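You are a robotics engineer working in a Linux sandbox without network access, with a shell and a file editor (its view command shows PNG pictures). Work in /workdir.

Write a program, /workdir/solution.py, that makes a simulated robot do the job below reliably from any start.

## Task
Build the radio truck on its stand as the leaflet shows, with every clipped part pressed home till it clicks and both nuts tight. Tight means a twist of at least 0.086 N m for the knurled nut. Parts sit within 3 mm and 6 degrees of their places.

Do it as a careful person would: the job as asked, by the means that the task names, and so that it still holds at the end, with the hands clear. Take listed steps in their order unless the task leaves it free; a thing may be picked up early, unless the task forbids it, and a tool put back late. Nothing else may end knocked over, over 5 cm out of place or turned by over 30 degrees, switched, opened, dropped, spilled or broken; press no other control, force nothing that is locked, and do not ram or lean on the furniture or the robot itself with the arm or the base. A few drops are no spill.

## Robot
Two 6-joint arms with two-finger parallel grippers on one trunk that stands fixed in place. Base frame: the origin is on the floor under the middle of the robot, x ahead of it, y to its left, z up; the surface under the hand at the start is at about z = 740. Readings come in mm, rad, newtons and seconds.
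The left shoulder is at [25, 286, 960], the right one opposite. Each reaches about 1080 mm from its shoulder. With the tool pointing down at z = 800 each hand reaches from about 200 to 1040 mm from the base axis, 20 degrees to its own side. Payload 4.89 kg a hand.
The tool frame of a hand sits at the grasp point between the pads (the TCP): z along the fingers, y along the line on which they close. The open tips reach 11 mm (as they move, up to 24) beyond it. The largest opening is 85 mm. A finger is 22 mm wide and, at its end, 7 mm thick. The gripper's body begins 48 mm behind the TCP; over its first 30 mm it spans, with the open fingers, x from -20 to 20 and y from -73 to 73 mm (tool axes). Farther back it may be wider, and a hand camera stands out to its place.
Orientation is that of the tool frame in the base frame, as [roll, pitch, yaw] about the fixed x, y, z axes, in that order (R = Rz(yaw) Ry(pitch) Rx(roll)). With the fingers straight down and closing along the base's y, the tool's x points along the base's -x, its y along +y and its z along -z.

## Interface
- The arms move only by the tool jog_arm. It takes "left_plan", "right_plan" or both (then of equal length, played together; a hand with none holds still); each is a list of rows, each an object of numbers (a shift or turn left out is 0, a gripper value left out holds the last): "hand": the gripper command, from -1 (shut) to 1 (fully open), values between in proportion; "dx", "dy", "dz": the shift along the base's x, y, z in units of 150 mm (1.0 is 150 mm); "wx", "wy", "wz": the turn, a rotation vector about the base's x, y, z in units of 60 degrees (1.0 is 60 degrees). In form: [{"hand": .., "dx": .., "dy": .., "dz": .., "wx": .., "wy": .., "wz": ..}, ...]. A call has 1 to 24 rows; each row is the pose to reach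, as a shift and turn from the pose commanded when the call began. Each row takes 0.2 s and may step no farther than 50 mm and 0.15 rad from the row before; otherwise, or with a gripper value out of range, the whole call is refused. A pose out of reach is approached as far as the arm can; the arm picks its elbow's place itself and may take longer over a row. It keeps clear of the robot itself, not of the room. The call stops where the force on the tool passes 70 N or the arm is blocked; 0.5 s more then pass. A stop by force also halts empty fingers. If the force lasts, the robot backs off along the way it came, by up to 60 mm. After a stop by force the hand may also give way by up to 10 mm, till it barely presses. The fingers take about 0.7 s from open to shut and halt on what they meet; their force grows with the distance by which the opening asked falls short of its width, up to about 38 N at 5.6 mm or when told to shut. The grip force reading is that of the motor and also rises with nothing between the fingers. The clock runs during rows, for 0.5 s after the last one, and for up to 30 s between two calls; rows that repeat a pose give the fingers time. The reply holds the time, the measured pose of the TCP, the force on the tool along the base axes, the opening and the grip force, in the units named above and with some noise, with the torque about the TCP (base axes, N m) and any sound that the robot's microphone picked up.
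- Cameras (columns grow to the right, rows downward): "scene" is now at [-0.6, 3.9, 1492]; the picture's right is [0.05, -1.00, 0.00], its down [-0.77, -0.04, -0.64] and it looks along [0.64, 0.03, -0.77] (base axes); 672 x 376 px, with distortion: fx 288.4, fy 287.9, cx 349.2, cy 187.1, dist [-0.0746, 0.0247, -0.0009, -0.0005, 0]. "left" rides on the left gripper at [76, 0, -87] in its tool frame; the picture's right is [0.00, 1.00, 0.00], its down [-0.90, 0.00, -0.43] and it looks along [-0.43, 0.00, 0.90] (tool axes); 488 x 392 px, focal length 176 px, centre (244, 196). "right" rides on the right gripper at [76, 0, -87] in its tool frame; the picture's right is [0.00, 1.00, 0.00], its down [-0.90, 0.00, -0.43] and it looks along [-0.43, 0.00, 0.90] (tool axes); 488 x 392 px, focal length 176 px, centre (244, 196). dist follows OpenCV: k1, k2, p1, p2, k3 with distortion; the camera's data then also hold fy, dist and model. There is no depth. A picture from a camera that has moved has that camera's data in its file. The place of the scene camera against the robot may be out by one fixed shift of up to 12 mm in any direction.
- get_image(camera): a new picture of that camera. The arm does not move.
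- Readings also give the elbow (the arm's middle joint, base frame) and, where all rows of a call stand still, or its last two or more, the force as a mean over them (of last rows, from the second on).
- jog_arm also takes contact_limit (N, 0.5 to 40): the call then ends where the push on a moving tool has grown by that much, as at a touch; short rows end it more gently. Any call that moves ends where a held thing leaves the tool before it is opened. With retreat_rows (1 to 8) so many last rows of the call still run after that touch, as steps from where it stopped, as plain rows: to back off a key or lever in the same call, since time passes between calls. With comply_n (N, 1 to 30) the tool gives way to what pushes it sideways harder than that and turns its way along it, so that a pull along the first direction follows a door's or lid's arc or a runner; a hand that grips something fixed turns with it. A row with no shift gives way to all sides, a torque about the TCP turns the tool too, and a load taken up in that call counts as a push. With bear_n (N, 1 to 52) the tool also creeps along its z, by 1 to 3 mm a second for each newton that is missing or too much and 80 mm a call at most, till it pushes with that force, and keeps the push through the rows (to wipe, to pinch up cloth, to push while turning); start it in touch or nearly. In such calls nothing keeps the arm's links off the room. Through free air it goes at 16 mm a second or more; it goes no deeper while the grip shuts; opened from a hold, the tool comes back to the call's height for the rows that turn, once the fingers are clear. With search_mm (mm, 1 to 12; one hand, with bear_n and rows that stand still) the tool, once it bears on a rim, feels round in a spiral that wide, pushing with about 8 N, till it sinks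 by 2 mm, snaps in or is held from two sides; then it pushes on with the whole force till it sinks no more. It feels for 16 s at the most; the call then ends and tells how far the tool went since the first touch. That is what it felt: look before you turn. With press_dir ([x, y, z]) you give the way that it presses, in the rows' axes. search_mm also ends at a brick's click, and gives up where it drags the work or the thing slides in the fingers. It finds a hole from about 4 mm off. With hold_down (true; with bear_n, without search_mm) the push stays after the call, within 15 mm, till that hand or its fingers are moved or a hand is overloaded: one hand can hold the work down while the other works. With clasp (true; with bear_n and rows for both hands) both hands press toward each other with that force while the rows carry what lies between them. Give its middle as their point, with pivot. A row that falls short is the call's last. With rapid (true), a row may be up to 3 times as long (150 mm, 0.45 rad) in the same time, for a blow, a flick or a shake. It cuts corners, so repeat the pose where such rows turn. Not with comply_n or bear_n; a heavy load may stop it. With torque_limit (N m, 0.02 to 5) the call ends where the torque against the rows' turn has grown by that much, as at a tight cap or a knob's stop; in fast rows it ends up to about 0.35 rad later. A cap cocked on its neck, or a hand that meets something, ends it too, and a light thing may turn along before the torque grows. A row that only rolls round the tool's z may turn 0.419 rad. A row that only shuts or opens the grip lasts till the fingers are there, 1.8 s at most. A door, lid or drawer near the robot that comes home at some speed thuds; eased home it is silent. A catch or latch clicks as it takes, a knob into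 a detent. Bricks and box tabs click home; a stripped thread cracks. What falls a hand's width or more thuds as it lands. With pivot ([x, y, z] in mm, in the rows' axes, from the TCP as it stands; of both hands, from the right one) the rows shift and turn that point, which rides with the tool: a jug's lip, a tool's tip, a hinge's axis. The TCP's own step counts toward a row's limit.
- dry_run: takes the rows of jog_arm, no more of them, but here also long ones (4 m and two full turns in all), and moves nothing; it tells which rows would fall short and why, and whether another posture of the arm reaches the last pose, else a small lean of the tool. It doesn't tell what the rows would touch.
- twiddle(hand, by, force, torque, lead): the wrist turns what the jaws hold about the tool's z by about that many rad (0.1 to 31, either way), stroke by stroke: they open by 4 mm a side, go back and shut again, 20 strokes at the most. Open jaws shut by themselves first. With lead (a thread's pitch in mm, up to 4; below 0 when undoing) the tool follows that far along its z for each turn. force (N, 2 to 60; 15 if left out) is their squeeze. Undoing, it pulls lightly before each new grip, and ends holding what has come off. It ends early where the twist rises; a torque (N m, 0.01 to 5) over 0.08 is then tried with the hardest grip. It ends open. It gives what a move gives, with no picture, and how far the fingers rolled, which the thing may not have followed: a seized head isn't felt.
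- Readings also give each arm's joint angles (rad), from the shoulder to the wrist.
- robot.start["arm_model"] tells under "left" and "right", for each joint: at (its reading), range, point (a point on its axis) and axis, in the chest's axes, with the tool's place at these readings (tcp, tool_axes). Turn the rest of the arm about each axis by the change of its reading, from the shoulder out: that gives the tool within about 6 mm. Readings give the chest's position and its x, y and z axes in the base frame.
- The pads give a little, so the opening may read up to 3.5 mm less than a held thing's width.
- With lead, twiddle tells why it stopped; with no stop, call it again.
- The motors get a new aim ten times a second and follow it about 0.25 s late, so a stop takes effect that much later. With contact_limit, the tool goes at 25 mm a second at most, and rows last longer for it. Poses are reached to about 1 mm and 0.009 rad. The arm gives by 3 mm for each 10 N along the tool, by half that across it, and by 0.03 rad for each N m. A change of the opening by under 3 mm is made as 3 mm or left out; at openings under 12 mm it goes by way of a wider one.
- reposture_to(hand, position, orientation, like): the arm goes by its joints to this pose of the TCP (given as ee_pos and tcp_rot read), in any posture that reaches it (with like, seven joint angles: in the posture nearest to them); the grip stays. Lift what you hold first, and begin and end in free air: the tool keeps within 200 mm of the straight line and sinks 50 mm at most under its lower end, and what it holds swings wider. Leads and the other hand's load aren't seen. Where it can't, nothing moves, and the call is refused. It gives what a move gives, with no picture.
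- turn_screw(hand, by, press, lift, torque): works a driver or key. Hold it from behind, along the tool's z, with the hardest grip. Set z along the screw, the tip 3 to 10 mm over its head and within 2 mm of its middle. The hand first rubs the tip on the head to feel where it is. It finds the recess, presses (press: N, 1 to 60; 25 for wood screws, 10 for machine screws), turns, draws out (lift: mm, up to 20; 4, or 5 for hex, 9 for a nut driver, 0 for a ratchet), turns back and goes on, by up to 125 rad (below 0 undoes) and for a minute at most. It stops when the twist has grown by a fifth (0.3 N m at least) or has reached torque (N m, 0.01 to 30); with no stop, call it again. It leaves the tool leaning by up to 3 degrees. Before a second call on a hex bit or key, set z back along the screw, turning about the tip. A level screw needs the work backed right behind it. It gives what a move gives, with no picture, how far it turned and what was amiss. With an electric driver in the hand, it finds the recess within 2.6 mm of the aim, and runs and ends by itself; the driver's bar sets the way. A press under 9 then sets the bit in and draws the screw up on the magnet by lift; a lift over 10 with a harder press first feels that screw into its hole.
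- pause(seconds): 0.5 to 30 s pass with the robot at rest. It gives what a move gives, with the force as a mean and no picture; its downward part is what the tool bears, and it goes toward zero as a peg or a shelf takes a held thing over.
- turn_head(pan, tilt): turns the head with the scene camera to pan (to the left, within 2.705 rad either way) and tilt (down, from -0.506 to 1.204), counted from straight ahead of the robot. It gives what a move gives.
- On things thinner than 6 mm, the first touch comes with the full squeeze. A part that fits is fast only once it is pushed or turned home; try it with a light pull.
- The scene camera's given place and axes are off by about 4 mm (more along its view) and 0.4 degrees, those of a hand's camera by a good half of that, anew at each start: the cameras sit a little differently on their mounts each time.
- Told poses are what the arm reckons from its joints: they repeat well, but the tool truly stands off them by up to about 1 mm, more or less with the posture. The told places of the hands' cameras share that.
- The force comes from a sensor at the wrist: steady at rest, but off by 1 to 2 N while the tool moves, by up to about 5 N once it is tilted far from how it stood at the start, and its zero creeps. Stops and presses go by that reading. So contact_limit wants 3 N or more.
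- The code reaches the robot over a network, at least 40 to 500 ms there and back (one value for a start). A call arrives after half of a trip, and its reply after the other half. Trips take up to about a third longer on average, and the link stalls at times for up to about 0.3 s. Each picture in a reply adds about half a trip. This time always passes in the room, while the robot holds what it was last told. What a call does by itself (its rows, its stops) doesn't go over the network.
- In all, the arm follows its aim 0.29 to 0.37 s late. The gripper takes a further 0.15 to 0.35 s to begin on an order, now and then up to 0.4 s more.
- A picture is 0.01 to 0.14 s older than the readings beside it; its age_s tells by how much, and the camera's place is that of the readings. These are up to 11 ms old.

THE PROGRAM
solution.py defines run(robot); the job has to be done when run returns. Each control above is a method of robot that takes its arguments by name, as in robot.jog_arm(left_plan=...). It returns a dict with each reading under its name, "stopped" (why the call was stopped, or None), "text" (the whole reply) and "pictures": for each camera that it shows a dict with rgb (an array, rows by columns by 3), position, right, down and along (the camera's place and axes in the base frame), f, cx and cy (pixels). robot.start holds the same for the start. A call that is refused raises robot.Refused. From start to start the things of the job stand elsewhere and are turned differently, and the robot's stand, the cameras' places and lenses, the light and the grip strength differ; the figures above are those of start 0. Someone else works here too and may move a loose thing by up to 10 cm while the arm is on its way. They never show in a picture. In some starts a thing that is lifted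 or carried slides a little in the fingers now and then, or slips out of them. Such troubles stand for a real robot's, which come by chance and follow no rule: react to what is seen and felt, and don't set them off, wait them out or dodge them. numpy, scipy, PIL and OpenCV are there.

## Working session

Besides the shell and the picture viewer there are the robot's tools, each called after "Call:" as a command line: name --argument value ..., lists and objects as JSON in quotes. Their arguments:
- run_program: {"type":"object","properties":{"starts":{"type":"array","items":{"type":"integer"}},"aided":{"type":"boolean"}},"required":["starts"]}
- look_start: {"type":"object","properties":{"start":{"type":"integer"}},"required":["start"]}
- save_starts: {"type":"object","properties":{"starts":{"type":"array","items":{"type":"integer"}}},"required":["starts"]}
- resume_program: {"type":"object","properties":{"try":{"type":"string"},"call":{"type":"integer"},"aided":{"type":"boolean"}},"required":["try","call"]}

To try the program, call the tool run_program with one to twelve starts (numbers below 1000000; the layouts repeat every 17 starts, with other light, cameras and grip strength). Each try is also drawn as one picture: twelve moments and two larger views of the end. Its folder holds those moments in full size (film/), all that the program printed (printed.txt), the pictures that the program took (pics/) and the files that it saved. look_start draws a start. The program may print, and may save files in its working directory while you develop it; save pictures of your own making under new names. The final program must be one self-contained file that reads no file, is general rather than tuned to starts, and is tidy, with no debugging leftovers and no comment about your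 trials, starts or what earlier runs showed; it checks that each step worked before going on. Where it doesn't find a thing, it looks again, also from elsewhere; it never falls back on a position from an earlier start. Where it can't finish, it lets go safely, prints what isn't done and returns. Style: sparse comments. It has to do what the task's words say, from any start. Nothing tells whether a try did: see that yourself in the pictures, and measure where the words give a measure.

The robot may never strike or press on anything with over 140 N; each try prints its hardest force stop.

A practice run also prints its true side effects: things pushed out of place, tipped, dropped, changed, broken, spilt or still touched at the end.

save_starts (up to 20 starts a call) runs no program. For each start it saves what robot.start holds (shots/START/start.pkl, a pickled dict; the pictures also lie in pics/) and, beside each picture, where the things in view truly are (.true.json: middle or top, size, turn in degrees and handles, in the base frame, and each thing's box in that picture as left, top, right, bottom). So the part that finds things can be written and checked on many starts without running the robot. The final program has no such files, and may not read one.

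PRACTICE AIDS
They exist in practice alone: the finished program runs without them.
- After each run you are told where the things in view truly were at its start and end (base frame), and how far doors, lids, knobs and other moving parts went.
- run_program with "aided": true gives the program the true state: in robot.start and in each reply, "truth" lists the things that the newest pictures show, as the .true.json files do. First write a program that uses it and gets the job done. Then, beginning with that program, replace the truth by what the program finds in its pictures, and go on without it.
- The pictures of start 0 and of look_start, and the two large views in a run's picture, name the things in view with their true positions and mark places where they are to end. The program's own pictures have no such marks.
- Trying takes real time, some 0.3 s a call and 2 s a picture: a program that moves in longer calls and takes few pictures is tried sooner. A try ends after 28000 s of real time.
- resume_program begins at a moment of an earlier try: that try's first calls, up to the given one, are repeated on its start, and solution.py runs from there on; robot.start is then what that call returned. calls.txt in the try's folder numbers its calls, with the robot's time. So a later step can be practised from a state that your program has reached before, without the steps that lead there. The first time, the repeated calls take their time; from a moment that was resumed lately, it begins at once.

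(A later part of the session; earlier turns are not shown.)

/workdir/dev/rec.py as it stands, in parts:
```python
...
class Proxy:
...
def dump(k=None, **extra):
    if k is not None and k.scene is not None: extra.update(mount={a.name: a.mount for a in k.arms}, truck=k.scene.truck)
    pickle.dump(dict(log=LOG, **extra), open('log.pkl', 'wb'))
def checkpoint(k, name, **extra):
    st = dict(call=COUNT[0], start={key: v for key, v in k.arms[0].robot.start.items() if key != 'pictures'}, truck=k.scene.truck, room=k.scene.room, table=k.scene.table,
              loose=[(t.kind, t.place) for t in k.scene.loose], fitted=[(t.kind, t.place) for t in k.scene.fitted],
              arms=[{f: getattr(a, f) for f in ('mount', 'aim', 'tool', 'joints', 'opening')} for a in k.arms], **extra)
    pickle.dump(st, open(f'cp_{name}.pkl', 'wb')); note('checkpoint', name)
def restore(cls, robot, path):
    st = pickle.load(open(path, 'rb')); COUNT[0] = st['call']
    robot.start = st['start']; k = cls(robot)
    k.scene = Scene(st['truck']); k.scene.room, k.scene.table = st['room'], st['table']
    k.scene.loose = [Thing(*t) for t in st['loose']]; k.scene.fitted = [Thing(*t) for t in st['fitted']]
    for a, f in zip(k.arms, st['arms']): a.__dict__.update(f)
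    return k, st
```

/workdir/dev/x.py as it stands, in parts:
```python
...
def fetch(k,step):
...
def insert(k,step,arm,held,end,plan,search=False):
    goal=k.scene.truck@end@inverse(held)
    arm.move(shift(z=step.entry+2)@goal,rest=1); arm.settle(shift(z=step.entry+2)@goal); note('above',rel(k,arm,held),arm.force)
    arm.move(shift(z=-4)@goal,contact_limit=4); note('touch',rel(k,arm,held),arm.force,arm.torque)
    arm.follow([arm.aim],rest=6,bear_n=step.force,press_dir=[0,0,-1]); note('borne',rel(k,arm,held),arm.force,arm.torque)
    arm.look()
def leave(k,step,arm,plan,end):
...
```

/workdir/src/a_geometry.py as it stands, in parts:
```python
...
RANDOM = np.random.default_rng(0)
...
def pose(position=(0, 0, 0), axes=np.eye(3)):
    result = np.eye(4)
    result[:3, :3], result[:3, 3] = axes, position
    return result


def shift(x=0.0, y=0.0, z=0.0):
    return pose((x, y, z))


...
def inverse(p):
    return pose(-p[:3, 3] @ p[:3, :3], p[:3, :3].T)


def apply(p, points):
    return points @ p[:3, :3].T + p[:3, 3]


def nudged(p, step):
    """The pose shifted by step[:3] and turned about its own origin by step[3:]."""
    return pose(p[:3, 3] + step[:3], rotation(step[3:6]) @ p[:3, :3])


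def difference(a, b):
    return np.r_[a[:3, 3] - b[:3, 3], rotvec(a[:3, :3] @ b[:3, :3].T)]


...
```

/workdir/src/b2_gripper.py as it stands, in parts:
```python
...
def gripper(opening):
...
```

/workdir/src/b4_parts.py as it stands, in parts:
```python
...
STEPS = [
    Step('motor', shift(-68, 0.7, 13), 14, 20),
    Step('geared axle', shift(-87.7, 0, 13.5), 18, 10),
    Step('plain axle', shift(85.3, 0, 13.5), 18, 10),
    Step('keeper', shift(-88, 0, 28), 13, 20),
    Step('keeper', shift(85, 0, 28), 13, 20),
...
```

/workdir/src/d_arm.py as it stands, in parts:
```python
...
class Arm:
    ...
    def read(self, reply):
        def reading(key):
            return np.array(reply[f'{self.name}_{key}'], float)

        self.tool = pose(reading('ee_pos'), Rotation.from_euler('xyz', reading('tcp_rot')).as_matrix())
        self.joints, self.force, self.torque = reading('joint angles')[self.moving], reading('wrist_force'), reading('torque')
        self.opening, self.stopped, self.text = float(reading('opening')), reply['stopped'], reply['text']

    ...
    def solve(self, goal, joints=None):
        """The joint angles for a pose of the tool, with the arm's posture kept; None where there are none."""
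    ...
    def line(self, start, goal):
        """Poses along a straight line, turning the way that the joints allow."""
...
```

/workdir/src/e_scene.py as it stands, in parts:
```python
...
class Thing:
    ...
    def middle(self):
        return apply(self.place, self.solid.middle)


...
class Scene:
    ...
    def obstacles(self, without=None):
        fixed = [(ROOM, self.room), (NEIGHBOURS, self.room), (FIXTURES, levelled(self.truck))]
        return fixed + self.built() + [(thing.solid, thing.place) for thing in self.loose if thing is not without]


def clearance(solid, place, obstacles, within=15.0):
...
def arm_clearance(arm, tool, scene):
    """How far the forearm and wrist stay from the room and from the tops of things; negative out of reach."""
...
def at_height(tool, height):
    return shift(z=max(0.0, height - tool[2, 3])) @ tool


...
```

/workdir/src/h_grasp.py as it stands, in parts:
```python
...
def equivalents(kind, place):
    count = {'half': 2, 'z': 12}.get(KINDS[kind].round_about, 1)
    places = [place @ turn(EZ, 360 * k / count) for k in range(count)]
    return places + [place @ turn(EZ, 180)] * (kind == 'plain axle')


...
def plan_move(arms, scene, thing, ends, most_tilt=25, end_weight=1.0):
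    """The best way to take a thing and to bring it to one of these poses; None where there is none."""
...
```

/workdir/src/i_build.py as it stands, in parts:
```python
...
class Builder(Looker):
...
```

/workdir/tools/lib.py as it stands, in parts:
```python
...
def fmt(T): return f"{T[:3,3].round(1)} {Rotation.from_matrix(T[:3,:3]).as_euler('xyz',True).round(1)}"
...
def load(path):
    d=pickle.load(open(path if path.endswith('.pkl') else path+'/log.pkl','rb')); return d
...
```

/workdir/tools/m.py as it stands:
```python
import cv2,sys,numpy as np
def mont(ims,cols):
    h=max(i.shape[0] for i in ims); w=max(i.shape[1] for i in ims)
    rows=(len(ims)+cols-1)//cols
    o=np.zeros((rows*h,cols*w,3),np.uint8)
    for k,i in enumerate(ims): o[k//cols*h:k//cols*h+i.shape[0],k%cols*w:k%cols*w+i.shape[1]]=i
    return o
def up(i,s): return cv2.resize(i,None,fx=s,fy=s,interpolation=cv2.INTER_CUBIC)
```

```bash
cd /workdir && cat src/e_scene.py src/f_look.py src/g_find.py
```

```text
# ---------------------------------------------------------------- what stands where, and the ways between

class Thing:
    def __init__(self, kind, place):
        self.kind, self.solid, self.place = kind, SOLIDS[kind], place

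    @property
    def middle(self):
        return apply(self.place, self.solid.middle)


def levelled(place):
    return pose(place[:3, 3], swing(place[:3, 2], EZ) @ place[:3, :3])


class Scene:
    def __init__(self, truck):
        self.truck, self.room = truck, levelled(truck)
        self.loose, self.fitted = [], []
        self.table = truck[2, 3] + TABLE

    def floor(self, points):
        board = levelled(self.truck)
        local = (points[..., :2] - board[:2, 3]) @ board[:2, :2]
        return self.table + (BOARD_TOP - TABLE) * ((local > BOARD_SPAN[0]) & (local < BOARD_SPAN[1])).all(-1)

    def built(self):
        """The truck so far; the places of fitted things count from the chassis."""
        return [(SOLIDS['chassis'], self.truck)] + [(thing.solid, self.truck @ thing.place) for thing in self.fitted]

    def assembly(self):
        """The truck so far as one solid."""
        return Solid(SOLIDS['chassis'].pieces + [(apply(thing.place, points), colour) for thing in self.fitted for points, colour in thing.solid.pieces], 3)

    def obstacles(self, without=None):
        fixed = [(ROOM, self.room), (NEIGHBOURS, self.room), (FIXTURES, levelled(self.truck))]
        return fixed + self.built() + [(thing.solid, thing.place) for thing in self.loose if thing is not without]


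def clearance(solid, place, obstacles, within=15.0):
    lowest = apply(place, solid.corners)[:, 2].min()
    for other, other_place in obstacles:
        if other_place[2, :3] @ other.middle + abs(other_place[2, :3]) @ (other.high - other.middle) + other_place[2, 3] > lowest - within:
            within = gap(solid, place, other, other_place, within)
            if within < 0:
                break
    return within


def arm_clearance(arm, tool, scene):
    """How far the forearm and wrist stay from the room and from the tops of things; negative out of reach."""
    joints = arm.solve(tool)
    if joints is None:
        return -99.0
    _, _, elbow, wrist, knuckle, flange = arm.chain(joints)[1]
    outward, last = unit(wrist - knuckle), flange - 100 * tool[:3, 2]
    balls = np.vstack([np.linspace(elbow, wrist, 5), elbow + 60 * outward, wrist + 35 * outward, knuckle, last, last - 25 * tool[:3, 2], flange])
    return min(ROOM.depth(apply(inverse(scene.room), balls)).min(), balls[:, 2].min() - scene.table - 75) - 62


def at_height(tool, height):
    return shift(z=max(0.0, height - tool[2, 3])) @ tool


def find_way(arm, scene, goal, opening, load=None):
    """Poses that lead up, across and down to the goal, as low as keeps the hand and its load clear."""
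    carried = [(gripper(round(opening)), np.eye(4))] + ([load] if load else [])
    obstacles = scene.obstacles()

    def room_at(tool):
        return min(clearance(solid, tool @ place, obstacles) for solid, place in carried)

    def lowest(tool):
        return min(apply(tool @ place, solid.corners)[:, 2].min() for solid, place in carried)

    margin = min(12, room_at(arm.aim) - 0.5, room_at(goal) - 0.5)
    for height in [0] + list(scene.table + np.arange(110, 420, 40)):
        corners = [arm.aim, at_height(arm.aim, height), at_height(goal, height), goal]
        try:
            legs = [arm.line(a, b) if not np.allclose(a, b) else [] for a, b in itertools.pairwise(corners)]
        except Trouble:
            continue
        if distance(corners[1], corners[2]) > 40 and min(map(lowest, corners[1:2] + legs[1])) < scene.table + 82:
            continue
        way = [arm.aim] + sum(legs, [])
        between = [nudged(a, share * difference(b, a)) for a, b in itertools.pairwise(way) for share in (1 / 3, 2 / 3, 1)]
        if all(room_at(tool) >= margin for tool in between) and all(arm_clearance(arm, tool, scene) > -4 for tool in way[1:]):
            return way[1:] or [goal]
    return None


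# ---------------------------------------------------------------- looking

def parking(arm):
    return upright((320, 350 * arm.side, 1100))


class Looker:
    def __init__(self, robot):
        self.arms = [Arm(robot, 'left'), Arm(robot, 'right')]
        self.scene = None
        self.views = []

    def travel(self, arm, goal, opening=None, load=None, rest=1):
        for other in self.arms:
            if other is not arm and distance(other.aim, parking(other)) > 5:
                self.go(other, parking(other), WIDEST)
        self.go(arm, goal, opening, load, rest)

    def go(self, arm, goal, opening=None, load=None, rest=0):
        way = find_way(arm, self.scene, goal, arm.opening if opening is None else opening, load)
        if way is None:
            raise Trouble(f'the {arm.name} arm has no clear way')
        if arm.follow(way, opening, rest):
            raise Trouble(f'the {arm.name} arm was stopped: {arm.stopped}')

    def can_stand(self, arm, tool):
        return arm_clearance(arm, tool, self.scene) > 0 and clearance(gripper(85), tool, self.scene.obstacles()) > 12

    def look_from(self, arm, tool):
        self.travel(arm, tool, WIDEST, rest=2)
        return arm.look()

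    def find_truck(self):
        chassis = SOLIDS['chassis']
        table = 740.0
        grid = np.stack(np.meshgrid(np.arange(300, 950, 3.0), np.arange(-450, 450, 3.0), [table - TABLE]), -1)[:, :, 0]
        for x, y in ((480, 200), (400, 170), (560, 260)):
            for arm in self.arms:
                arm.move(at_height(arm.aim, table + 310), WIDEST)
                arm.move(upright((x, y * arm.side, table + 310)), rest=1)
            views = [arm.look() for arm in self.arms]
            places = [search(chassis, GREY, [EZ], point, views, lambda _: table - TABLE + chassis.low[2], 2000, 0)[0][1]
                      for point in blobs(GREY, grid, views, 60, 5)]
            scores = [np.subtract(*agreement(chassis, place, views)) for place in places]
            if max(scores, default=0) > 0.5:
                place = places[np.argmax(scores)]
                return place if place[0, 1] > 0 else place @ turn(EZ, 180)
        raise Trouble('the chassis is not to be seen')

    def calibrate(self, arm):
        """Looks at the chassis from all round, which places both it and the camera on its mount."""
        chassis, truck = SOLIDS['chassis'], self.scene.truck
        views = []
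        for yaw, tilt, height in ((-140, 20, 180), (-85, 28, 165), (-30, 0, 260), (25, 15, 185), (80, 28, 165), (135, 0, 200)):
            for less in (0, 15, 30):
                tool = viewpoint(truck[:3, 3], arm.side * (yaw - less * np.sign(yaw)), tilt, height)
                if self.can_stand(arm, tool):
                    views.append(self.look_from(arm, tool))
                    break

        def fit(guess):
            arm.mount[:] = 0
            guess = pose((*guess[:2, 3], self.scene.table - TABLE), levelled(guess)[:3, :3])
            return *refine(chassis, guess, views, (9, 9, 0.7, 0.001, 0.001, 0.1), (9, 9, 7, 6, 5, 4, 4, 3, 3, 2, 2, 1.5), calibrate=True), arm.mount.copy()

        fits = [fit(truck @ turn(EZ, yaw)) for yaw in (0, -2, 2, -4, 4)]
        place = max(fits, key=lambda entry: entry[1])[0]
        fits += [fit(place), fit(place @ turn(EZ, 180))]
        place, support, arm.mount[:] = max(fits, key=lambda entry: entry[1])
        note('calibrated', arm.name, fmt(place), [round(fit[1], 2) for fit in fits])
        self.scene.truck, self.scene.room, self.scene.table = place, levelled(place), place[2, 3] + TABLE
        return views

    def survey(self, arm):
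        views = []
        for row, y in enumerate((-95, 55, 205)):
            for x in (90, 245, 400)[::1 - 2 * (row % 2)]:
                for lean in (0, 10, 20):
                    tool = pose(apply(self.scene.room, np.array([-arm.side * x, y, 165]))) @ turn(EX, lean * arm.side) @ DOWN
                    if self.can_stand(arm, tool):
                        views.append(self.look_from(arm, tool))
                        break
        return views

    def close_views(self, arm, thing):
        """Up to three views of a thing, from well apart."""
        height = 135 + 0.6 * thing.solid.radius
        yaws = []
        for lean, more in ((22, 0), (10, 30), (0, 70)):
            for yaw in sorted(range(-180, 180, 15), key=lambda yaw: min(abs(yaw + arm.side * 20 - k) for k in (-110, 0, 110))):
                tool = viewpoint(thing.middle, yaw, lean, height + more)
                if len(yaws) < 3 and all(abs((yaw - other + 180) % 360 - 180) > 70 for other, _ in yaws) and self.can_stand(arm, tool):
                    yaws.append((yaw, tool))
        tools = sorted((tool for _, tool in yaws), key=lambda tool: arm.solve(tool)[5])
        return [self.look_from(arm, tool) for tool in (tools if arm.joints[5] < 0 else tools[::-1])]


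# ---------------------------------------------------------------- finding the loose parts

def normalised(kind, place):
    """A part that is round about its y is taken to lie with its z as nearly upward as can be."""
    if KINDS[kind].round_about == 'y' and angle(abs(place[:3, 1]), EZ) > 5:
        x = unit(np.cross(place[:3, 1], EZ))
        return pose(place[:3, 3], np.c_[x, place[:3, 1], np.cross(x, place[:3, 1])])
    return place


def bench_grid(scene, around=None):
    """Points over the bench, or over a patch of it, and which of them a loose part may cover."""
    low, high = np.array([-590.0, -260]), np.array([480.0, 340])
    if around is not None:
        middle = apply(inverse(scene.room), around)[:2]
        low, high = middle - 135, middle + 135
    local = np.stack(np.meshgrid(np.arange(low[0], high[0], 3), np.arange(low[1], high[1], 3), [TABLE + 8]), -1)[:, :, 0]
    flat = local.reshape(-1, 3)
    allowed = (ROOM.depth(flat) > 3) & (NEIGHBOURS.depth(flat) > 0) & (abs(flat[:, :2]) > (138, 34)).any(1)
    return apply(scene.room, local), allowed.reshape(local.shape[:2])


def candidates(kind, scene, views, around=None):
    """Places where a part of this kind may lie, likeliest first, each with its merit."""
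    solid, (colour, count, ups, _, _) = SOLIDS[kind], KINDS[kind]
    size = min((solid.high - solid.low).min(), 30)
    grid, allowed = bench_grid(scene, around)
    grid[..., 2] = scene.floor(grid) + size / 2
    found = []
    for point in blobs(colour, grid, views, size, count + 6, allowed):
        if near := nearest_views(views, point, 4):
            score, place = search(solid, colour, ups, point, near, scene.floor)[0]
            found.append((score * (1 - 2 * agreement(solid, place, near)[1]), Thing(kind, normalised(kind, place))))
    distinct = []
    for merit, thing in sorted(found, key=lambda entry: -entry[0]):
        if merit > 0 and all(np.linalg.norm(thing.middle - other.middle) > solid.radius for _, other in distinct):
            distinct.append((merit, thing))
    return distinct


def take_stock(scene, views, wanted):
    """Finds so many of each kind, large things first, so that small ones are not mistaken for pieces of them."""
    scene.loose = [Thing('aerial', scene.truck @ AERIAL_HOLDER)] * wanted['aerial']
    for view in views:
        for solid, place in scene.built() + [(thing.solid, thing.place) for thing in scene.loose]:
            view.explain(solid, place)
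    for kind in KINDS:
        for _, thing in candidates(kind, scene, views)[:wanted[kind]] if wanted[kind] and kind != 'aerial' else ():
            scene.loose.append(thing)
            for view in views:
                view.explain(thing.solid, thing.place)


def rested(thing, scene, views, screens):
    """The pose refined by its edges; where the part lies flat, with that as a further hint."""
    solid = thing.solid
    place, support = refine(solid, thing.place, views, (4, 4, 4, 0.15, 0.15, 0.3), screens=screens)
    place = normalised(thing.kind, place)
    up = min(np.vstack([np.eye(3), -np.eye(3)]), key=lambda axis: angle(place[:3, :3] @ axis, EZ))
    flat = pose(place[:3, 3], swing(place[:3, :3] @ up, EZ) @ place[:3, :3])
    corners = apply(flat, solid.corners)
    drop = corners[:, 2].min() - scene.floor(apply(flat, solid.middle))
    if angle(place[:3, :3] @ up, EZ) < 3 + 80 / solid.radius and abs(drop) < 3:
        level = refine(solid, shift(z=-drop) @ flat, views, (4, 4, 0.3, 0.002, 0.002, 0.3), (3, 2, 2, 1.5), screens)
        if level[1] > support - 0.03:
            return level
    return place, support


def identify(thing, scene, views):
    """Tells from close views which way up and round the part lies; returns the pose, its agreement and its support."""
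    solid, kind = thing.solid, KINDS[thing.kind]
    screens = [(other, place) for other, place in scene.obstacles(thing)[2:] if np.linalg.norm(apply(place, other.middle) - thing.middle) < other.radius + 90]
    places = [thing.place]
    if kind.colour is not None:
        guesses = search(solid, kind.colour, kind.ups, thing.middle, views, scene.floor, 1000)
        places += [place for score, place in guesses if score > 0.7 * guesses[0][0]][:6]
        if kind.round_about in (None, 'y'):
            places += [pose(apply(place, solid.middle)) @ turn(EZ, 180) @ pose(-place[:3, :3] @ solid.middle, place[:3, :3]) for place in places[:3]]
    fits = []
    for place in places:
        place, support = rested(Thing(thing.kind, place), scene, views, screens)
        fits.append((place, np.subtract(*agreement(solid, place, views)), support))
    return sorted(fits, key=lambda fit: -fit[2] - 0.3 * fit[1])
```

```bash
cd /workdir && cat src/h_grasp.py src/i_build.py dev/rec.py dev/x.py dev/e1.py dev/e2.py tools/lib.py tools/build.py
```

```text
# ---------------------------------------------------------------- choosing a grasp

# The tool's pose counts from the part.
Grasp = collections.namedtuple('Grasp', 'tool width cost')
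Plan = collections.namedtuple('Plan', 'arm grasp start end opening cost')


@functools.cache
def grasps(kind):
    found = []
    for axis, width, point, depth, cost in KINDS[kind].pinches:
        for side, degrees, less, slide in itertools.product(BOTH, range(0, 360, 10), (0, 2, 4), (0, -2.5, 2.5, -5, 5)):
            along = rotation(axis * np.radians(degrees)) @ (EX if axis[2] else -EZ)
            axes = np.c_[np.cross(side * axis, along), side * axis, along]
            tool = pose(point + axes @ (slide, 0, depth - less - finger_tip(width)), axes)
            found.append(Grasp(tool, width, cost + 0.4 * less + 0.15 * abs(slide)))
    return found


def equivalents(kind, place):
    count = {'half': 2, 'z': 12}.get(KINDS[kind].round_about, 1)
    places = [place @ turn(EZ, 360 * k / count) for k in range(count)]
    return places + [place @ turn(EZ, 180)] * (kind == 'plain axle')


def tilt(tool):
    return angle(tool[:3, 2], -EZ)


def stance_cost(arm, tool, width, opening, scene, obstacles, retreat):
    """What speaks against gripping here and leaving along the retreat; infinite where the hand does not fit."""
    room = 5.0
    for back, spread in ((0, opening), (0, width), (12, opening), (30, opening), (55, opening)):
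        room = clearance(gripper(round(spread)), pose(back * retreat) @ tool, obstacles, room)
        if room < 0.4:
            return np.inf
    if min(arm_clearance(arm, pose(back * retreat) @ tool, scene) for back in (0, 90)) < 0:
        return np.inf
    return 2.5 / room + 0.1 * arm.solve(tool)[5] ** 2


def plan_move(arms, scene, thing, ends, most_tilt=25, end_weight=1.0):
    """The best way to take a thing and to bring it to one of these poses; None where there is none."""
    obstacles = scene.obstacles(thing)
    options = []
    for index, grasp in enumerate(grasps(thing.kind)):
        for start in equivalents(thing.kind, thing.place):
            tilts = tilt(start @ grasp.tool), tilt(ends[0] @ grasp.tool)
            if tilts[0] < 66 and tilts[1] <= most_tilt + 0.1:
                for arm in arms:
                    across = max(0, arm.side * (scene.truck[1, 3] - thing.middle[1])) / 100
                    options.append((grasp.cost + (tilts[0] / 25) ** 2 + end_weight * tilts[1] / 8 + across, arm, index, start))

    @functools.cache
    def best_end(arm, index):
        tool, width, _ = grasps(thing.kind)[index]
        if gap(gripper(round(width + 3)), tool, thing.solid, np.eye(4)) < 0.5:
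            return np.inf, None
        return min(((stance_cost(arm, end @ tool, width, width + 3, scene, obstacles, EZ), end) for end in ends), key=lambda entry: entry[0])

    best = Plan(None, None, None, None, None, np.inf)
    for cost, arm, index, start in sorted(options, key=lambda option: option[0]):
        if cost + 1.5 > best.cost:
            break
        grasp = grasps(thing.kind)[index]
        tool = start @ grasp.tool
        for spare, price in ((14, 0), (7, 1.5)):
            opening = min(grasp.width + spare, WIDEST)
            first = cost + price + stance_cost(arm, tool, grasp.width, opening, scene, obstacles, -tool[:3, 2])
            if first < best.cost and gap(gripper(round(opening)), grasp.tool, thing.solid, np.eye(4)) > 1:
                last, end = best_end(arm, index)
                best = min(best, Plan(arm, grasp, start, end, opening, first + last), key=lambda plan: plan.cost)
                break
    return best if best.arm else None


# ---------------------------------------------------------------- handling

class Builder(Looker):
    def pick(self, plan, thing):
        arm, tool = plan.arm, plan.start @ plan.grasp.tool
        self.travel(arm, tool @ shift(z=-40), plan.opening, rest=2)
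        arm.settle(tool @ shift(z=-40))
        view = arm.look()
        place, support = refine(thing.solid, plan.start, [view], (1, 1, 0.3, 0.01, 0.01, 0.03), (3, 2, 2, 1.5))
        note('hover', view.index, difference(place, plan.start) * [1, 1, 1, 57, 57, 57], round(support, 2), agreement(thing.solid, place, [view]))
        arm.move(tool @ shift(z=-14))
        arm.move(tool, rest=1, contact_limit=6)
        note('at', difference(arm.tool, tool) * [1, 1, 1, 57, 57, 57], arm.force)
        held = inverse(arm.tool) @ plan.start
        arm.grip(0)
        note('gripped', arm.opening, plan.grasp.width, arm.force)
        self.scene.loose.remove(thing)
        arm.move(shift(z=25) @ arm.aim)
        nominal = inverse(plan.grasp.tool)
        return pose((held[0, 3], nominal[1, 3], held[2, 3]), nominal[:3, :3])

    def sight(self, arm, solid, held):
        """Finds the held part and the truck in one picture."""
        view = arm.look()
        tool = view.tool
        assembly = self.scene.assembly()
        place, support = refine(solid, tool @ held, [view], (1.5, 0.3, 1.5, 0.02, 0.03, 0.02), (4, 3, 2, 2, 1.5), frame=tool[:3, :3])
        truck, other = refine(assembly, self.scene.truck, [view], (2, 2, 0.3, 0.001, 0.001, 0.02), (5, 3, 2, 2, 1.5), [(solid, place)])
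        note('sight', view.index, 'held', difference(inverse(tool) @ place, held) * [1, 1, 1, 57, 57, 57], round(support, 2),
             'truck', difference(truck, self.scene.truck) * [1, 1, 1, 57, 57, 57], round(other, 2))
        self.scene.truck = truck
        return inverse(tool) @ place


import pickle, time, traceback, os, json
np.set_printoptions(precision=2, suppress=True, linewidth=170)
LOG = []
NOTES = open('notes.txt', 'w')
def fmt(T): return f"{T[:3,3].round(1)} {Rotation.from_matrix(T[:3,:3]).as_euler('xyz',True).round(1)}"
def note(*a): print(f'[{COUNT[0]}]', *a, file=NOTES, flush=True)
COUNT = [0]
class Proxy:
    def __init__(self, robot): self.r = robot; self.start = robot.start; self.Refused = robot.Refused
    def __getattr__(self, name):
        f = getattr(self.r, name)
        def call(**kw):
            reply = f(**kw); COUNT[0] += 1
            if name != 'get_image':
                extra = {k: v for k, v in kw.items() if not k.endswith('_plan')}
                lines = [l for l in reply['text'].split('\n') if not l.startswith(('left', 'right', 'time', 'chest', 'head', 'stopped in'))]
                if extra or reply['stopped'] or reply.get('sound'): note('   ', name, extra, '->', (reply['stopped'] or '').replace('the force on the tool changed by as much as was asked','touch').split('; the comm')[0][:160], '|', ' '.join(lines)[:400])
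            return reply
        return call
def _look(self, tag=''):
    reply = self.robot.get_image(camera=self.name)
    view = View(reply['pictures'][self.name], self.mount, self.tool, self.opening)
    view.index = len(LOG)
    LOG.append(dict(hand=self.name, pic=reply['pictures'][self.name], tool=self.tool, opening=self.opening, tag=tag, truth=reply.get('truth'), joints=self.joints, call=COUNT[0]))
    return view
Arm.look = _look
def dump(k=None, **extra):
    if k is not None and k.scene is not None: extra.update(mount={a.name: a.mount for a in k.arms}, truck=k.scene.truck)
    pickle.dump(dict(log=LOG, **extra), open('log.pkl', 'wb'))
def checkpoint(k, name, **extra):
    st = dict(call=COUNT[0], start={key: v for key, v in k.arms[0].robot.start.items() if key != 'pictures'}, truck=k.scene.truck, room=k.scene.room, table=k.scene.table,
              loose=[(t.kind, t.place) for t in k.scene.loose], fitted=[(t.kind, t.place) for t in k.scene.fitted],
              arms=[{f: getattr(a, f) for f in ('mount', 'aim', 'tool', 'joints', 'opening')} for a in k.arms], **extra)
    pickle.dump(st, open(f'cp_{name}.pkl', 'wb')); note('checkpoint', name)
def restore(cls, robot, path):
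    st = pickle.load(open(path, 'rb')); COUNT[0] = st['call']
    robot.start = st['start']; k = cls(robot)
    k.scene = Scene(st['truck']); k.scene.room, k.scene.table = st['room'], st['table']
    k.scene.loose = [Thing(*t) for t in st['loose']]; k.scene.fitted = [Thing(*t) for t in st['fitted']]
    for a, f in zip(k.arms, st['arms']): a.__dict__.update(f)
    return k, st
def rel(k,arm,held): return fmt(inverse(k.scene.truck)@arm.tool@held)
def fetch(k,step):
    seat=k.scene.truck@step.seat; solid=SOLIDS[step.kind]
    thing=max((t for t in k.scene.loose if t.kind==step.kind),key=lambda t:t.place[2,2])
    t0=time.process_time()
    plan=plan_move(k.arms,k.scene,thing,equivalents(step.kind,seat))
    note('=====',step.kind,plan.arm.name,fmt(plan.grasp.tool),round(plan.cost,1),round(time.process_time()-t0,1))
    arm=plan.arm; end=inverse(k.scene.truck)@plan.end
    held=k.pick(plan,thing)
    k.travel(arm,k.scene.truck@shift(z=step.entry+8)@end@inverse(held),None,(solid,held),rest=2)
    held=k.sight(arm,solid,held)
    return arm,held,end,plan
def insert(k,step,arm,held,end,plan,search=False):
    goal=k.scene.truck@end@inverse(held)
    arm.move(shift(z=step.entry+2)@goal,rest=1); arm.settle(shift(z=step.entry+2)@goal); note('above',rel(k,arm,held),arm.force)
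    arm.move(shift(z=-4)@goal,contact_limit=4); note('touch',rel(k,arm,held),arm.force,arm.torque)
    arm.follow([arm.aim],rest=6,bear_n=step.force,press_dir=[0,0,-1]); note('borne',rel(k,arm,held),arm.force,arm.torque)
    arm.look()
def leave(k,step,arm,plan,end):
    arm.grip(plan.grasp.width+3.5); note('released',fmt(arm.tool),arm.force)
    arm.move(shift(z=50)@arm.aim,rest=1); arm.aim=arm.tool
    views=k.close_views(arm,Thing(step.kind,k.scene.truck@end))
    truck,_=refine(k.scene.assembly(),k.scene.truck,views,(2,2,.5,.001,.001,.02),screens=[(SOLIDS[step.kind],k.scene.truck@end)])
    place,sup=refine(SOLIDS[step.kind],truck@end,views,(5,5,5,.1,.1,.1),screens=k.scene.built())
    note('result',[v.index for v in views],fmt(inverse(truck)@place),round(sup,2),'truck',fmt(truck))
    k.scene.truck=truck; k.scene.fitted.append(Thing(step.kind,end))
def run(robot):
    robot=Proxy(robot); k=Looker(robot)
    try:
        k.scene=Scene(k.find_truck())
        k.scene.loose.append(Thing('aerial',k.scene.truck@AERIAL_HOLDER))
        views=[]
        for a in k.arms[::-1]:
            views+=k.calibrate(a)+k.survey(a)
        take_stock(k.scene,views,{n:kind.count for n,kind in KINDS.items()})
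        checkpoint(k,'stock')
        close=[]
        for t in sorted(k.scene.loose,key=lambda t:-t.middle[1]):
            arm=k.arms[0 if t.middle[1]>k.scene.truck[1,3] else 1]
            vs=k.close_views(arm,t); close.append((t.kind,t.place,[v.index for v in vs]))
            fits=identify(t,k.scene,vs)
            note(t.kind,len(vs),fmt(t.place),*[f'\n      {fmt(f[0])} {f[1]:.2f} {f[2]:.2f}' for f in fits[:3]])
            t.place=fits[0][0]
        checkpoint(k,'close',close=close)
    finally:
        dump(k); print(len(LOG),time.process_time())
def run(robot):
    now=robot.start
    robot=Proxy(robot); k,st=restore(Builder,robot,'/workdir/runs/016_start0/cp_10.pkl')
    for a in k.arms: a.aim=a.tool
    k.scene.truck=refine(k.scene.assembly(),k.scene.truck,[k.arms[1].look()],(2,2,.3,.001,.001,.02),(5,4,3,2,2))[0]
    try:
        for i in (11,12,13,14,15,16,18):
            step=STEPS[i]
            arm,held,end,plan=fetch(k,step)
            insert(k,step,arm,held,end,plan)
            leave(k,step,arm,plan,end)
            checkpoint(k,str(i+1))
    finally:
        dump(k)
import sys,pickle,glob,time,os; sys.path.insert(0,'/workdir/tools')
from m import *
for f in sorted(glob.glob('/workdir/src/[a-y]*.py')): exec(compile(open(f).read(),f,'exec'))
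np.set_printoptions(precision=2,suppress=True,linewidth=170)
def P6(p,yaw=0,pitch=0,roll=0): return pose(p,Rotation.from_euler('xyz',[roll,pitch,yaw],True).as_matrix())
def fmt(T): return f"{T[:3,3].round(1)} {Rotation.from_matrix(T[:3,:3]).as_euler('xyz',True).round(1)}"
def bright(im): return np.clip(255*(im/255*240/max(30,np.percentile(im,99)))**.7,0,255).astype(np.uint8)
def show(S,T,v,size=None,px=300,centre=None,dots=True,extra=()):
    size=size or S.radius*2.4; c=apply(T,S.middle if centre is None else np.array(centre,float)); o=v.camera[:3,3]; d=c-o; r=np.linalg.norm(d); d/=r
    ex=unit(np.cross(d,EZ)); ey=np.cross(d,ex)
    uu,vv=np.meshgrid(np.arange(px),np.arange(px))
    m=v.project(c+(ex*(uu[...,None]-px/2)+ey*(vv[...,None]-px/2))*size/px).astype(np.float32)
    im=bright(cv2.remap(v.rgb[...,::-1],m,None,cv2.INTER_CUBIC))
    for (s,t),col in zip(([(S,T)] if dots else [])+list(extra),[(255,255,0)]+[(255,0,255)]*30):
        P=apply(t,s.outline(apply(inverse(t),o),.2)[0])-o
        q=np.c_[P@ex,P@ey]/(P@d)[:,None]*r*px/size+px/2
        for a in q[(abs(q)<5000).all(1)]: cv2.circle(im,(int(a[0]*16),int(a[1]*16)),16,col,-1,cv2.LINE_AA,4)
    return im
def overlay(v,items,sc=2):
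    im=up(bright(v.rgb[...,::-1]),sc)
    for s,t in items:
        P=apply(t,s.outline(apply(inverse(t),v.camera[:3,3]),.2)[0]); P=P[apply(inverse(v.camera),P)[:,2]>20]; q=(v.project(P)+.5)*sc-.5
        for a in q[(abs(q)<5000).all(1)]: cv2.circle(im,(int(a[0]*16),int(a[1]*16)),10,(255,255,0),-1,cv2.LINE_AA,4)
    return im
def tool_of(s,h): return pose(s[h+'_ee_pos'],Rotation.from_euler('xyz',s[h+'_tcp_rot']).as_matrix())
def save(name,ims,cols): cv2.imwrite(f'/workdir/v/{name}.png',mont(ims,cols))
def load(path):
    d=pickle.load(open(path if path.endswith('.pkl') else path+'/log.pkl','rb')); return d
def views_of(d,idx,mounts):
    out=[]
    for i in idx:
        e=d['log'][i]; v=View(e['pic'],mounts[e['hand']],e['tool'],e['opening']); v.index=i; out.append(v)
    return out
def ortho(views,T,xr,yr,z,sc=6,grid=10):
    X,Y=np.meshgrid(np.arange(xr[0],xr[1],1/sc),np.arange(yr[1],yr[0],-1/sc)); P=apply(T,np.stack([X,Y,np.full_like(X,z)],-1))
    tot=0;w=1e-6
    for v in views:
        q=v.project(P).astype(np.float32); im=cv2.remap(v.rgb[...,::-1].astype(np.float32),q,None,cv2.INTER_CUBIC); f=cv2.remap(v.free,q,None,cv2.INTER_NEAREST)[...,None]*(100/np.linalg.norm(P-v.camera[:3,3],axis=-1,keepdims=True))**3
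        tot=tot+np.log(im.clip(0)+10)*f; w=w+f
    im=tot/w; im=im-cv2.GaussianBlur(im,(0,0),15*sc).mean(2,keepdims=True); im=np.clip(140+170*im,0,255).astype(np.uint8)
    for x in range(-(-xr[0]//grid)*grid,xr[1],grid):
        cv2.putText(im,str(x),(int((x-xr[0])*sc)-8,10),0,.35,(0,0,255),1)
        for y in range(-(-yr[0]//grid)*grid,yr[1],grid): cv2.circle(im,(int((x-xr[0])*sc),int((yr[1]-y)*sc)),1,(0,0,255),-1)
    for y in range(-(-yr[0]//grid)*grid,yr[1],grid): cv2.putText(im,str(y),(0,int((yr[1]-y)*sc)+3),0,.35,(0,0,255),1)
    return im
import sys,glob
parts=[open(f).read() for f in sorted(glob.glob('/workdir/src/[a-y]*.py'))]
if len(sys.argv)>1: parts+=[open('/workdir/dev/rec.py').read()]+[open(f'/workdir/dev/{n}.py').read() for n in sys.argv[1:]]
else: parts.append(open('/workdir/src/z_run.py').read())
open('/workdir/solution.py','w').write(''.join(parts))
compile(''.join(parts),'solution.py','exec')
```

```bash
cd /workdir && ls runs start0 start0/pics shots | head -120 && cat runs/017_start0/notes.txt | cut -c1-260 && cat runs/017_start0/printed.txt | tail -30 | cut -c1-400
```

```text
runs:
002_start1
003_start0
004_start0
005_start0
007_start0
008_start0
008_start1
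008_start2
008_start3
008_start4
008_start5
009_start0
009_start1
009_start2
009_start3
009_start4
009_start5
009_start6
009_start7
010_start0
010_start14
010_start5
010_start8
011_start14
012_start5
013_start0
014_start0
015_start0
016_start0
017_start0

shots:
0
1
10
1000
1001
11
12
13
14
15
16
17
18
19
2
20
23
3
34
35
4
5
50000
50001
6
7
8
9
999999

start0:
pics

start0/pics:
000_left.json
000_left.png
000_right.json
000_right.png
000_scene.json
000_scene.png
[441] ===== bumper right [-2.5  0.  16.5] [180.   0.   0.] 2.4 0.7
[443] settled [ 0.62  0.04 -0.07  0.13 -0.22 -0.19]
[444] hover 1 [-0.27  0.15 -0.03  0.04  0.12 -0.09] 0.67 (0.606036709721278, 0.0)
[446]     jog_arm {'contact_limit': 6} ->  | 
[446] at [ 1.01  0.14  0.23  0.13 -0.22 -0.19] [0.2 0.3 0.6]
[447] gripped 58.0 58 [-0.1  0.   0.5]
[450] sight 2 held [-0.59  0.01  0.78  0.06 -0.98  0.16] 0.77 truck [ 0.31 -0.39  0.03 -0.02  0.02  0.28] 0.49
[451] settled [ 0.35  0.49 -0.27 -0.2  -0.33 -0.16]
[451] above [-129.4    0.4   19.7] [ 0.3 -0.2 -0.2] [0.3 0.  0.7]
[452]     jog_arm {'contact_limit': 4} -> stopped in row 1 (right hand): touch | 
[452] touch [-129.5    0.9    8. ] [ 0.3 -0.1 -0.2] [-0.2  0.   1.6] [ 0.04 -0.07  0.  ]
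[453]     jog_arm {'bear_n': 20, 'press_dir': [0, 0, -1]} ->  | heard: snap
[453] borne [-129.8    0.9    6.5] [ 0.4 -0.1 -0.3] [-3.6 -3.7 20.8] [-0.11  0.15 -0.05]
[455] released [582.7 170.2 805.3] [-179.8   -1.   -89.5] [0.2 0.3 1. ]
[456]   off aim [-0.4  -0.9  -9.9  -0.    0.11 -0.  ] [ 0.4  0.3 -0.3]
[462] result [4, 5, 6] [-129.3    0.8    8.2] [0.3 1.9 0. ] 0.82 truck [583.   39.5 780.9] [ -0.1   0.1 -89.6]
[462] checkpoint 12
[462] ===== bumper right [ 0.   0.  18.5] [180.   0. 180.] 3.9 1.3
[463] settled [-0.22  0.02  0.24 -0.02 -0.26  0.19]
[464] hover 7 [-0.7  -0.12 -0.12 -0.32  0.04  0.91] 0.83 (0.8570678796361092, 0.058241308793456036)
[466]     jog_arm {'contact_limit': 6} ->  | 
[466] at [ 0.11  0.67  0.07 -0.02 -0.26  0.19] [-0.9  1.9  0.6]
[467] gripped 58.0 58 [-0.6  1.5  0.6]
[471] sight 8 held [-0.12  0.03  0.    0.3   1.19 -0.26] 0.93 truck [ 0.37  0.03  0.04  0.01 -0.   -0.2 ] 0.62
[472] settled [ 0.51  0.33  0.03 -0.07 -0.05  0.3 ]
[472] above [128.7   0.5  20. ] [  -0.     0.1 -179.7] [0.1 0.8 0.9]
[473]     jog_arm {'contact_limit': 4} -> stopped in row 1 (right hand): touch | 
[473] touch [128.5   0.4  16.8] [  -0.     0.1 -179.7] [0.3 0.5 1.1] [-0.01  0.03 -0.02]
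[474]     jog_arm {'bear_n': 20, 'press_dir': [0, 0, -1]} ->  | heard: snap
[474] borne [128.4   0.2   7.9] [  -0.2    0.2 -179.7] [-5.3 -2.2 19.4] [-0.07  0.11 -0.01]
[476] released [584.2 -90.  807.3] [179.7   1.1 -89.7] [-0.1  0.3  0.9]
[477]   off aim [-0.1  -0.2  -7.4   0.11  0.29  0.01] [ 0.2 -0.1  0.4]
[483] result [10, 11, 12] [129.1  -0.    8.1] [  -0.1    0.4 -179.2] 0.8 truck [583.2  39.5 780.9] [ -0.1   0.1 -89.6]
[483] checkpoint 13
[483] ===== body right [ 2.7  0.  25.5] [180.  20.   0.] 4.4 0.3
[484] settled [-0.08 -0.46 -0.44 -0.17  0.26 -0.33]
[485] hover 13 [ 0.36 -0.48  0.14 -0.31  0.13  0.17] 0.46 (0.8486340561004991, 0.1108173618940248)
[487]     jog_arm {'contact_limit': 6} ->  | 
[487] at [ 0.11  0.1  -0.89 -0.17  0.26 -0.33] [-0.1  0.9  0.2]
[488] gripped 57.2 56 [-0.3  0.6  0.3]
Traceback (most recent call last):
  File "solution.py", line 1307, in run
    arm,held,end,plan=fetch(k,step)
                      ~~~~~^^^^^^^^
  File "solution.py", line 1282, in fetch
    k.travel(arm,k.scene.truck@shift(z=step.entry+8)@end@inverse(held),None,(solid,held),rest=2)
    ~~~~~~~~^^^^^^^^^^^^^^^^^^^^^^^^^^^^^^^^^^^^^^^^^^^^^^^^^^^^^^^^^^^^^^^^^^^^^^^^^^^^^^^^^^^^
  File "solution.py", line 955, in travel
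    self.go(arm, goal, opening, load, rest)
    ~~~~~~~^^^^^^^^^^^^^^^^^^^^^^^^^^^^^^^^
  File "solution.py", line 960, in go
    raise Trouble(f'the {arm.name} arm has no clear way')
<run_path>.Trouble: the right arm has no clear way
```

View /workdir/start0/pics/000_scene.png

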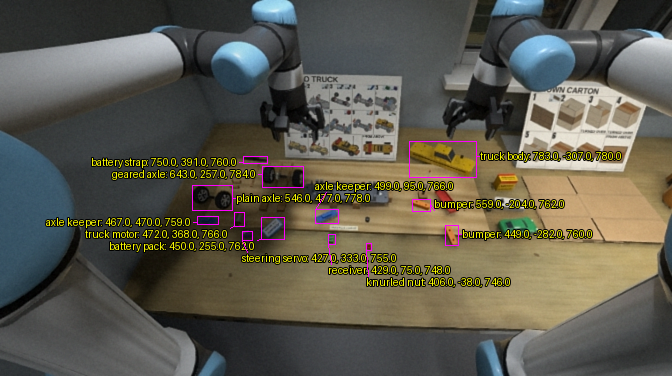

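```bash
cd /workdir && ls -t v | head -80 | tr '\n' ' '; cat > /tmp/d1.py <<'E'
import sys; sys.path.insert(0,'/workdir/tools')
from lib import *
def note(*a): print(*a)
import lib; lib.note=note
st=pickle.load(open('/workdir/runs/017_start0/cp_13.pkl','rb'))
class R: start=st['start']
k=Builder(R())
k.scene=Scene(st['truck']); k.scene.room,k.scene.table=st['room'],st['table']
k.scene.loose=[Thing(*t) for t in st['loose']]; k.scene.fitted=[Thing(*t) for t in st['fitted']]
for a,f in zip(k.arms,st['arms']): a.__dict__.update(f)
for t in k.scene.loose: print(t.kind,fmt(inverse(k.scene.truck)@t.place))
step=STEPS[13]; thing=[t for t in k.scene.loose if t.kind=='body'][0]
plan=plan_move(k.arms,k.scene,thing,equivalents('body',k.scene.truck@step.seat))
arm=plan.arm; print(fmt(plan.start@plan.grasp.tool),fmt(plan.end@plan.grasp.tool))
k.scene.loose.remove(thing)
held=inverse(plan.grasp.tool)
arm.aim=shift(z=25)@plan.start@plan.grasp.tool
goal=shift(z=38)@plan.end@plan.grasp.tool
print(arm.solve(arm.aim),arm.solve(goal))
obs=k.scene.obstacles()
for h in [0]+list(k.scene.table+np.arange(110,420,40)):
    cs=[arm.aim,at_height(arm.aim,h),at_height(goal,h),goal]
    way=sum([arm.line(a,b) if not np.allclose(a,b) else [] for a,b in itertools.pairwise(cs)],[])
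    print(h,[round(clearance(thing.solid,t@held,obs),0) for t in way],[round(arm_clearance(arm,t,k.scene)) for t in way])
E
python /tmp/d1.py
```

```text
a.png det7.png det3.png det6.png det2.png det1.png det5.png det0.png det4.png b.png c.png aerial [255.   15.2 -10.5] [ 0.1 -0.1 -3.9]
body [348.  197.   -6.8] [ -7.6  -2.2 -29.4]
spoiler [325.1 -18.4 -25.3] [  -0.5    1.  -157.7]
lamp bar [469.3  -7.7 -34.3] [41.2 89.9 47.4]
nut [ 57.8  55.  -80.8] [ -0.1   0.  138.6]
stopper [ 71.1 -88.7 -20.3] [-0.  -0.1 89.6]
stopper [270.   54.9 -20. ] [-0.  -0.1 89.6]
[ 784.8 -310.2  799. ] [ 171.9   17.6 -121.7] [583.2  36.8 850.4] [179.9  20.1 -89.6]
[-0.15  0.73  1.45  2.17  1.23 -1.19] [ 0.41  0.52  1.67  2.33  1.25 -1.15]
0 [4.0, -13.0, -3.0, 15.0, 15.0, -9.0, -5.0, -5.0, -1.0, 4.0] [25, 45, 65, 84, 104, 120, 126, 132, 139, 145]
849.8590049359384 [15.0, 5.0, -11.0, 14.0, 15.0, 3.0, 1.0, -1.0, 1.0, 4.0] [6, 27, 49, 71, 93, 115, 133, 137, 141, 145]
889.8590049359384 [15.0, 15.0, 11.0, 5.0, 15.0, 15.0, 8.0, 15.0, 7.0, 7.0, 6.0, 4.0] [6, 6, 27, 49, 71, 93, 115, 137, 147, 147, 146, 145]
929.8590049359384 [15.0, 15.0, 15.0, 15.0, 15.0, 15.0, 15.0, 7.0, 15.0, 15.0, 15.0, 15.0, 4.0] [6, 6, 6, 27, 49, 71, 93, 115, 137, 159, 180, 186, 145]
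969.8590049359384 [15.0, 15.0, 15.0, 15.0, 15.0, 15.0, 15.0, 15.0, 15.0, 15.0, 15.0, 15.0, 15.0, 15.0, 4.0] [6, 6, 6, 6, 27, 49, 71, 93, 115, 137, 159, 180, 202, 186, 145]
1009.8590049359384 [15.0, 15.0, 15.0, 15.0, -5.0, 15.0, 15.0, 15.0, 15.0, 15.0, 15.0, 15.0, 15.0, 15.0, 15.0, 15.0, 4.0] [6, 6, 6, 9, 46, 46, 49, 71, 93, 115, 137, 159, 180, 202, 202, 185, 145]
1049.8590049359384 [15.0, 15.0, 15.0, 15.0, -4.0, -4.0, 15.0, 15.0, 15.0, 15.0, 15.0, 15.0, 15.0, 15.0, 15.0, 15.0, 15.0, 15.0, 4.0] [6, 6, 6, 11, 48, 86, 86, 86, 86, 93, 115, 137, 159, 180, 202, 202, 202, 185, 145]
1089.8590049359384 [15.0, 15.0, 15.0, -3.0, -4.0, -3.0, 15.0, 15.0, 15.0, 15.0, 15.0, 15.0, 15.0, 15.0, 15.0, 15.0, 15.0, 15.0, 15.0, 4.0] [6, 6, 6, 37, 82, 116, 126, 126, 126, 126, 126, 137, 159, 180, 202, 202, 202, 202, 185, 145]
1129.8590049359384 [15.0, 15.0, 15.0, -0.0, -4.0, -4.0, 15.0, 15.0, 15.0, 15.0, 15.0, 15.0, 15.0, 15.0, 15.0, 15.0, 15.0, 15.0, 15.0, 15.0, 15.0, 4.0] [6, 6, 6, 35, 79, 116, 116, 137, 159, 166, 166, 166, 166, 166, 180, 202, 202, 202, 202, 202, 185, 145]
```

```bash
cd /workdir && python - <<'E'
import re
s=open('src/e_scene.py').read()
i=s.index('def find_way')
s=s[:i]+'''def routes(start, goal, table):
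    """Corners to pass: first straight up, across and down, ever higher; then detours through the open middle."""
    for height in [0] + list(table + np.arange(110, 420, 40)):
        yield [at_height(start, height), at_height(goal, height)]
    for _ in range(60):
        first, last = (shift(z=RANDOM.uniform(0, 120)) @ tool for tool in (start, goal))
        near = (start, goal)[RANDOM.integers(2)]
        yield [first, pose((RANDOM.uniform(400, 650), near[1, 3] * RANDOM.uniform(0.3, 1), table + RANDOM.uniform(130, 330)), near[:3, :3]), last]


def find_way(arm, scene, goal, opening, load=None):
    """Poses that lead to the goal and keep the arm, the hand and its load clear; None where there are none."""
    carried = [(gripper(round(opening)), np.eye(4))] + ([load] if load else [])
    obstacles = scene.obstacles()

    def room_at(tool):
        return min(clearance(solid, tool @ place, obstacles) for solid, place in carried)

    def passable(tool, margin):
        aside = [np.linalg.norm(tool[:2, 3] - end[:2, 3]) for end, _, _ in ends]
        lowest = min(apply(tool @ place, solid.corners)[:, 2].min() for solid, place in carried)
        if min(aside) > 40 and lowest < scene.table + 82:
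            return False
        return room_at(tool) >= min([margin] + [room - 0.5 + away * margin / 80 for (_, room, _), away in zip(ends, aside)])

    ends = [(end, room_at(end), arm_clearance(arm, end, scene)) for end in (arm.aim, goal)]
    least = max(-40, min([0] + [arm_room for _, _, arm_room in ends]) - 4)
    for margin in (12, 4):
        for corners in routes(arm.aim, goal, scene.table):
            try:
                way = [p for a, b in itertools.pairwise([arm.aim] + corners + [goal]) if not np.allclose(a, b) for p in arm.line(a, b)]
            except Trouble:
                continue
            between = [nudged(a, share * difference(b, a)) for a, b in itertools.pairwise([arm.aim] + way) for share in (1 / 3, 2 / 3, 1)]
            if all(passable(tool, margin) for tool in between) and all(arm_clearance(arm, tool, scene) > least for tool in way):
                return way or [goal]
    return None
'''
open('src/e_scene.py','w').write(s)
s=open('tools/lib.py').read()
s=s.replace("np.set_printoptions","def note(*a): pass\nnp.set_printoptions",1)
open('tools/lib.py','w').write(s)
E
cat >> /tmp/d1.py <<'E'
t0=time.time(); w=find_way(arm,k.scene,goal,57,(thing.solid,held)); print(time.time()-t0); print(*[fmt(p) for p in w],sep='\n')
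E
python /tmp/d1.py | tail -20; cat /tmp/plan.py; cat tools/m.py; cat tools/mock.py
```

```text
[ 784.8 -310.2  847.7] [ 171.9   17.6 -121.7]
[ 784.8 -310.2  871.4] [ 171.9   17.6 -121.7]
[ 746.7 -307.5  893.1] [ 171.9   17.6 -121.7]
[ 708.6 -304.8  914.7] [ 171.9   17.6 -121.7]
[ 670.5 -302.1  936.4] [ 171.9   17.6 -121.7]
[ 632.4 -299.4  958.1] [ 171.9   17.6 -121.7]
[ 594.3 -296.6  979.7] [ 171.9   17.6 -121.7]
[ 556.2 -293.9 1001.4] [ 171.9   17.6 -121.7]
[ 518.1 -291.2 1023. ] [ 171.9   17.6 -121.7]
[ 526.2 -250.2 1019.3] [ 172.9   17.8 -117.7]
[ 534.4 -209.2 1015.6] [ 173.9   18.1 -113.7]
[ 542.5 -168.2 1011.9] [ 175.    18.4 -109.7]
[ 550.7 -127.2 1008.2] [ 176.    18.7 -105.7]
[ 558.8  -86.2 1004.4] [ 177.    19.  -101.7]
[ 567.   -45.2 1000.7] [178.   19.3 -97.7]
[575.1  -4.2 997. ] [179.   19.7 -93.6]
[583.2  36.8 993.3] [179.9  20.1 -89.6]
[583.2  36.8 958.3] [179.9  20.1 -89.6]
[583.2  36.8 923.4] [179.9  20.1 -89.6]
[583.2  36.8 888.4] [179.9  20.1 -89.6]
exec(open('/workdir/tools/lib.py').read())
from mock import Mock
def fake(path):
    st=pickle.load(open(path,'rb')); r=Mock(0); r.start=st['start']; k=Builder(r)
    k.scene=Scene(st['truck']); k.scene.loose=[Thing(*t) for t in st['loose']]; return k
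k=fake('runs/010_start0/cp_close.pkl')
for t in k.scene.loose:
    if t.kind=='stopper': t.place=shift(640,-230,760.7) if t.place[1,3]>0 else shift(495,-32.2,760.7)
for step in STEPS[:int(sys.argv[1])]:
    thing=max((t for t in k.scene.loose if t.kind==step.kind),key=lambda t:t.place[2,2]); t0=time.time()
    plan=plan_move(k.arms,k.scene,thing,equivalents(step.kind,k.scene.truck@step.seat))
    print(step.kind,plan and (plan.arm.name,fmt(plan.grasp.tool),round(plan.cost,1)),round(time.time()-t0,1))
    k.scene.loose.remove(thing); k.scene.fitted.append(Thing(step.kind,step.seat))
import cv2,sys,numpy as np
def mont(ims,cols):
    h=max(i.shape[0] for i in ims); w=max(i.shape[1] for i in ims)
    rows=(len(ims)+cols-1)//cols
    o=np.zeros((rows*h,cols*w,3),np.uint8)
    for k,i in enumerate(ims): o[k//cols*h:k//cols*h+i.shape[0],k%cols*w:k%cols*w+i.shape[1]]=i
    return o
def up(i,s): return cv2.resize(i,None,fx=s,fy=s,interpolation=cv2.INTER_CUBIC)
import pickle,numpy as np
from scipy.spatial.transform import Rotation as R_
class Mock:
    class Refused(Exception): pass
    def __init__(s,k):
        s.start=pickle.load(open(f'/workdir/shots/{k}/start.pkl','rb')); s.r=dict(s.start); s.calls=0; s.rows=0
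    def jog_arm(s,**kw):
        s.calls+=1
        for h in ('left','right'):
            if h+'_plan' in kw:
                rows=kw[h+'_plan']; assert 1<=len(rows)<=24; s.rows+=len(rows); pp=np.zeros(3); pw=R_.identity()
                for r in rows:
                    p=np.array([r['dx'],r['dy'],r['dz']])*150; w=R_.from_rotvec(np.array([r['wx'],r['wy'],r['wz']])*np.pi/3)
                    assert np.linalg.norm(p-pp)<=50 and (w*pw.inv()).magnitude()<=.15; pp,pw=p,w
                s.r[h+'_ee_pos']=np.array(s.r[h+'_ee_pos'])+p; s.r[h+'_tcp_rot']=(w*R_.from_euler('xyz',s.r[h+'_tcp_rot'])).as_euler('xyz')
                if 'hand' in r: s.r[h+'_opening']=42.65*(r['hand']+1)
        return s.r
    def get_image(s,camera): return s.start
```

```bash
cd /workdir && cat > dev/e2.py <<'E'
def run(robot):
    now=robot.start
    robot=Proxy(robot); k,st=restore(Builder,robot,'/workdir/runs/017_start0/cp_13.pkl')
    for a in k.arms: a.aim=a.tool
    try:
        for i in (13,):
            step=STEPS[i]
            arm,held,end,plan=fetch(k,step)
            insert(k,step,arm,held,end,plan)
            leave(k,step,arm,plan,end)
            checkpoint(k,str(i+1))
    finally:
        dump(k)
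E
python tools/build.py x e2
```

```text
(no output)
```

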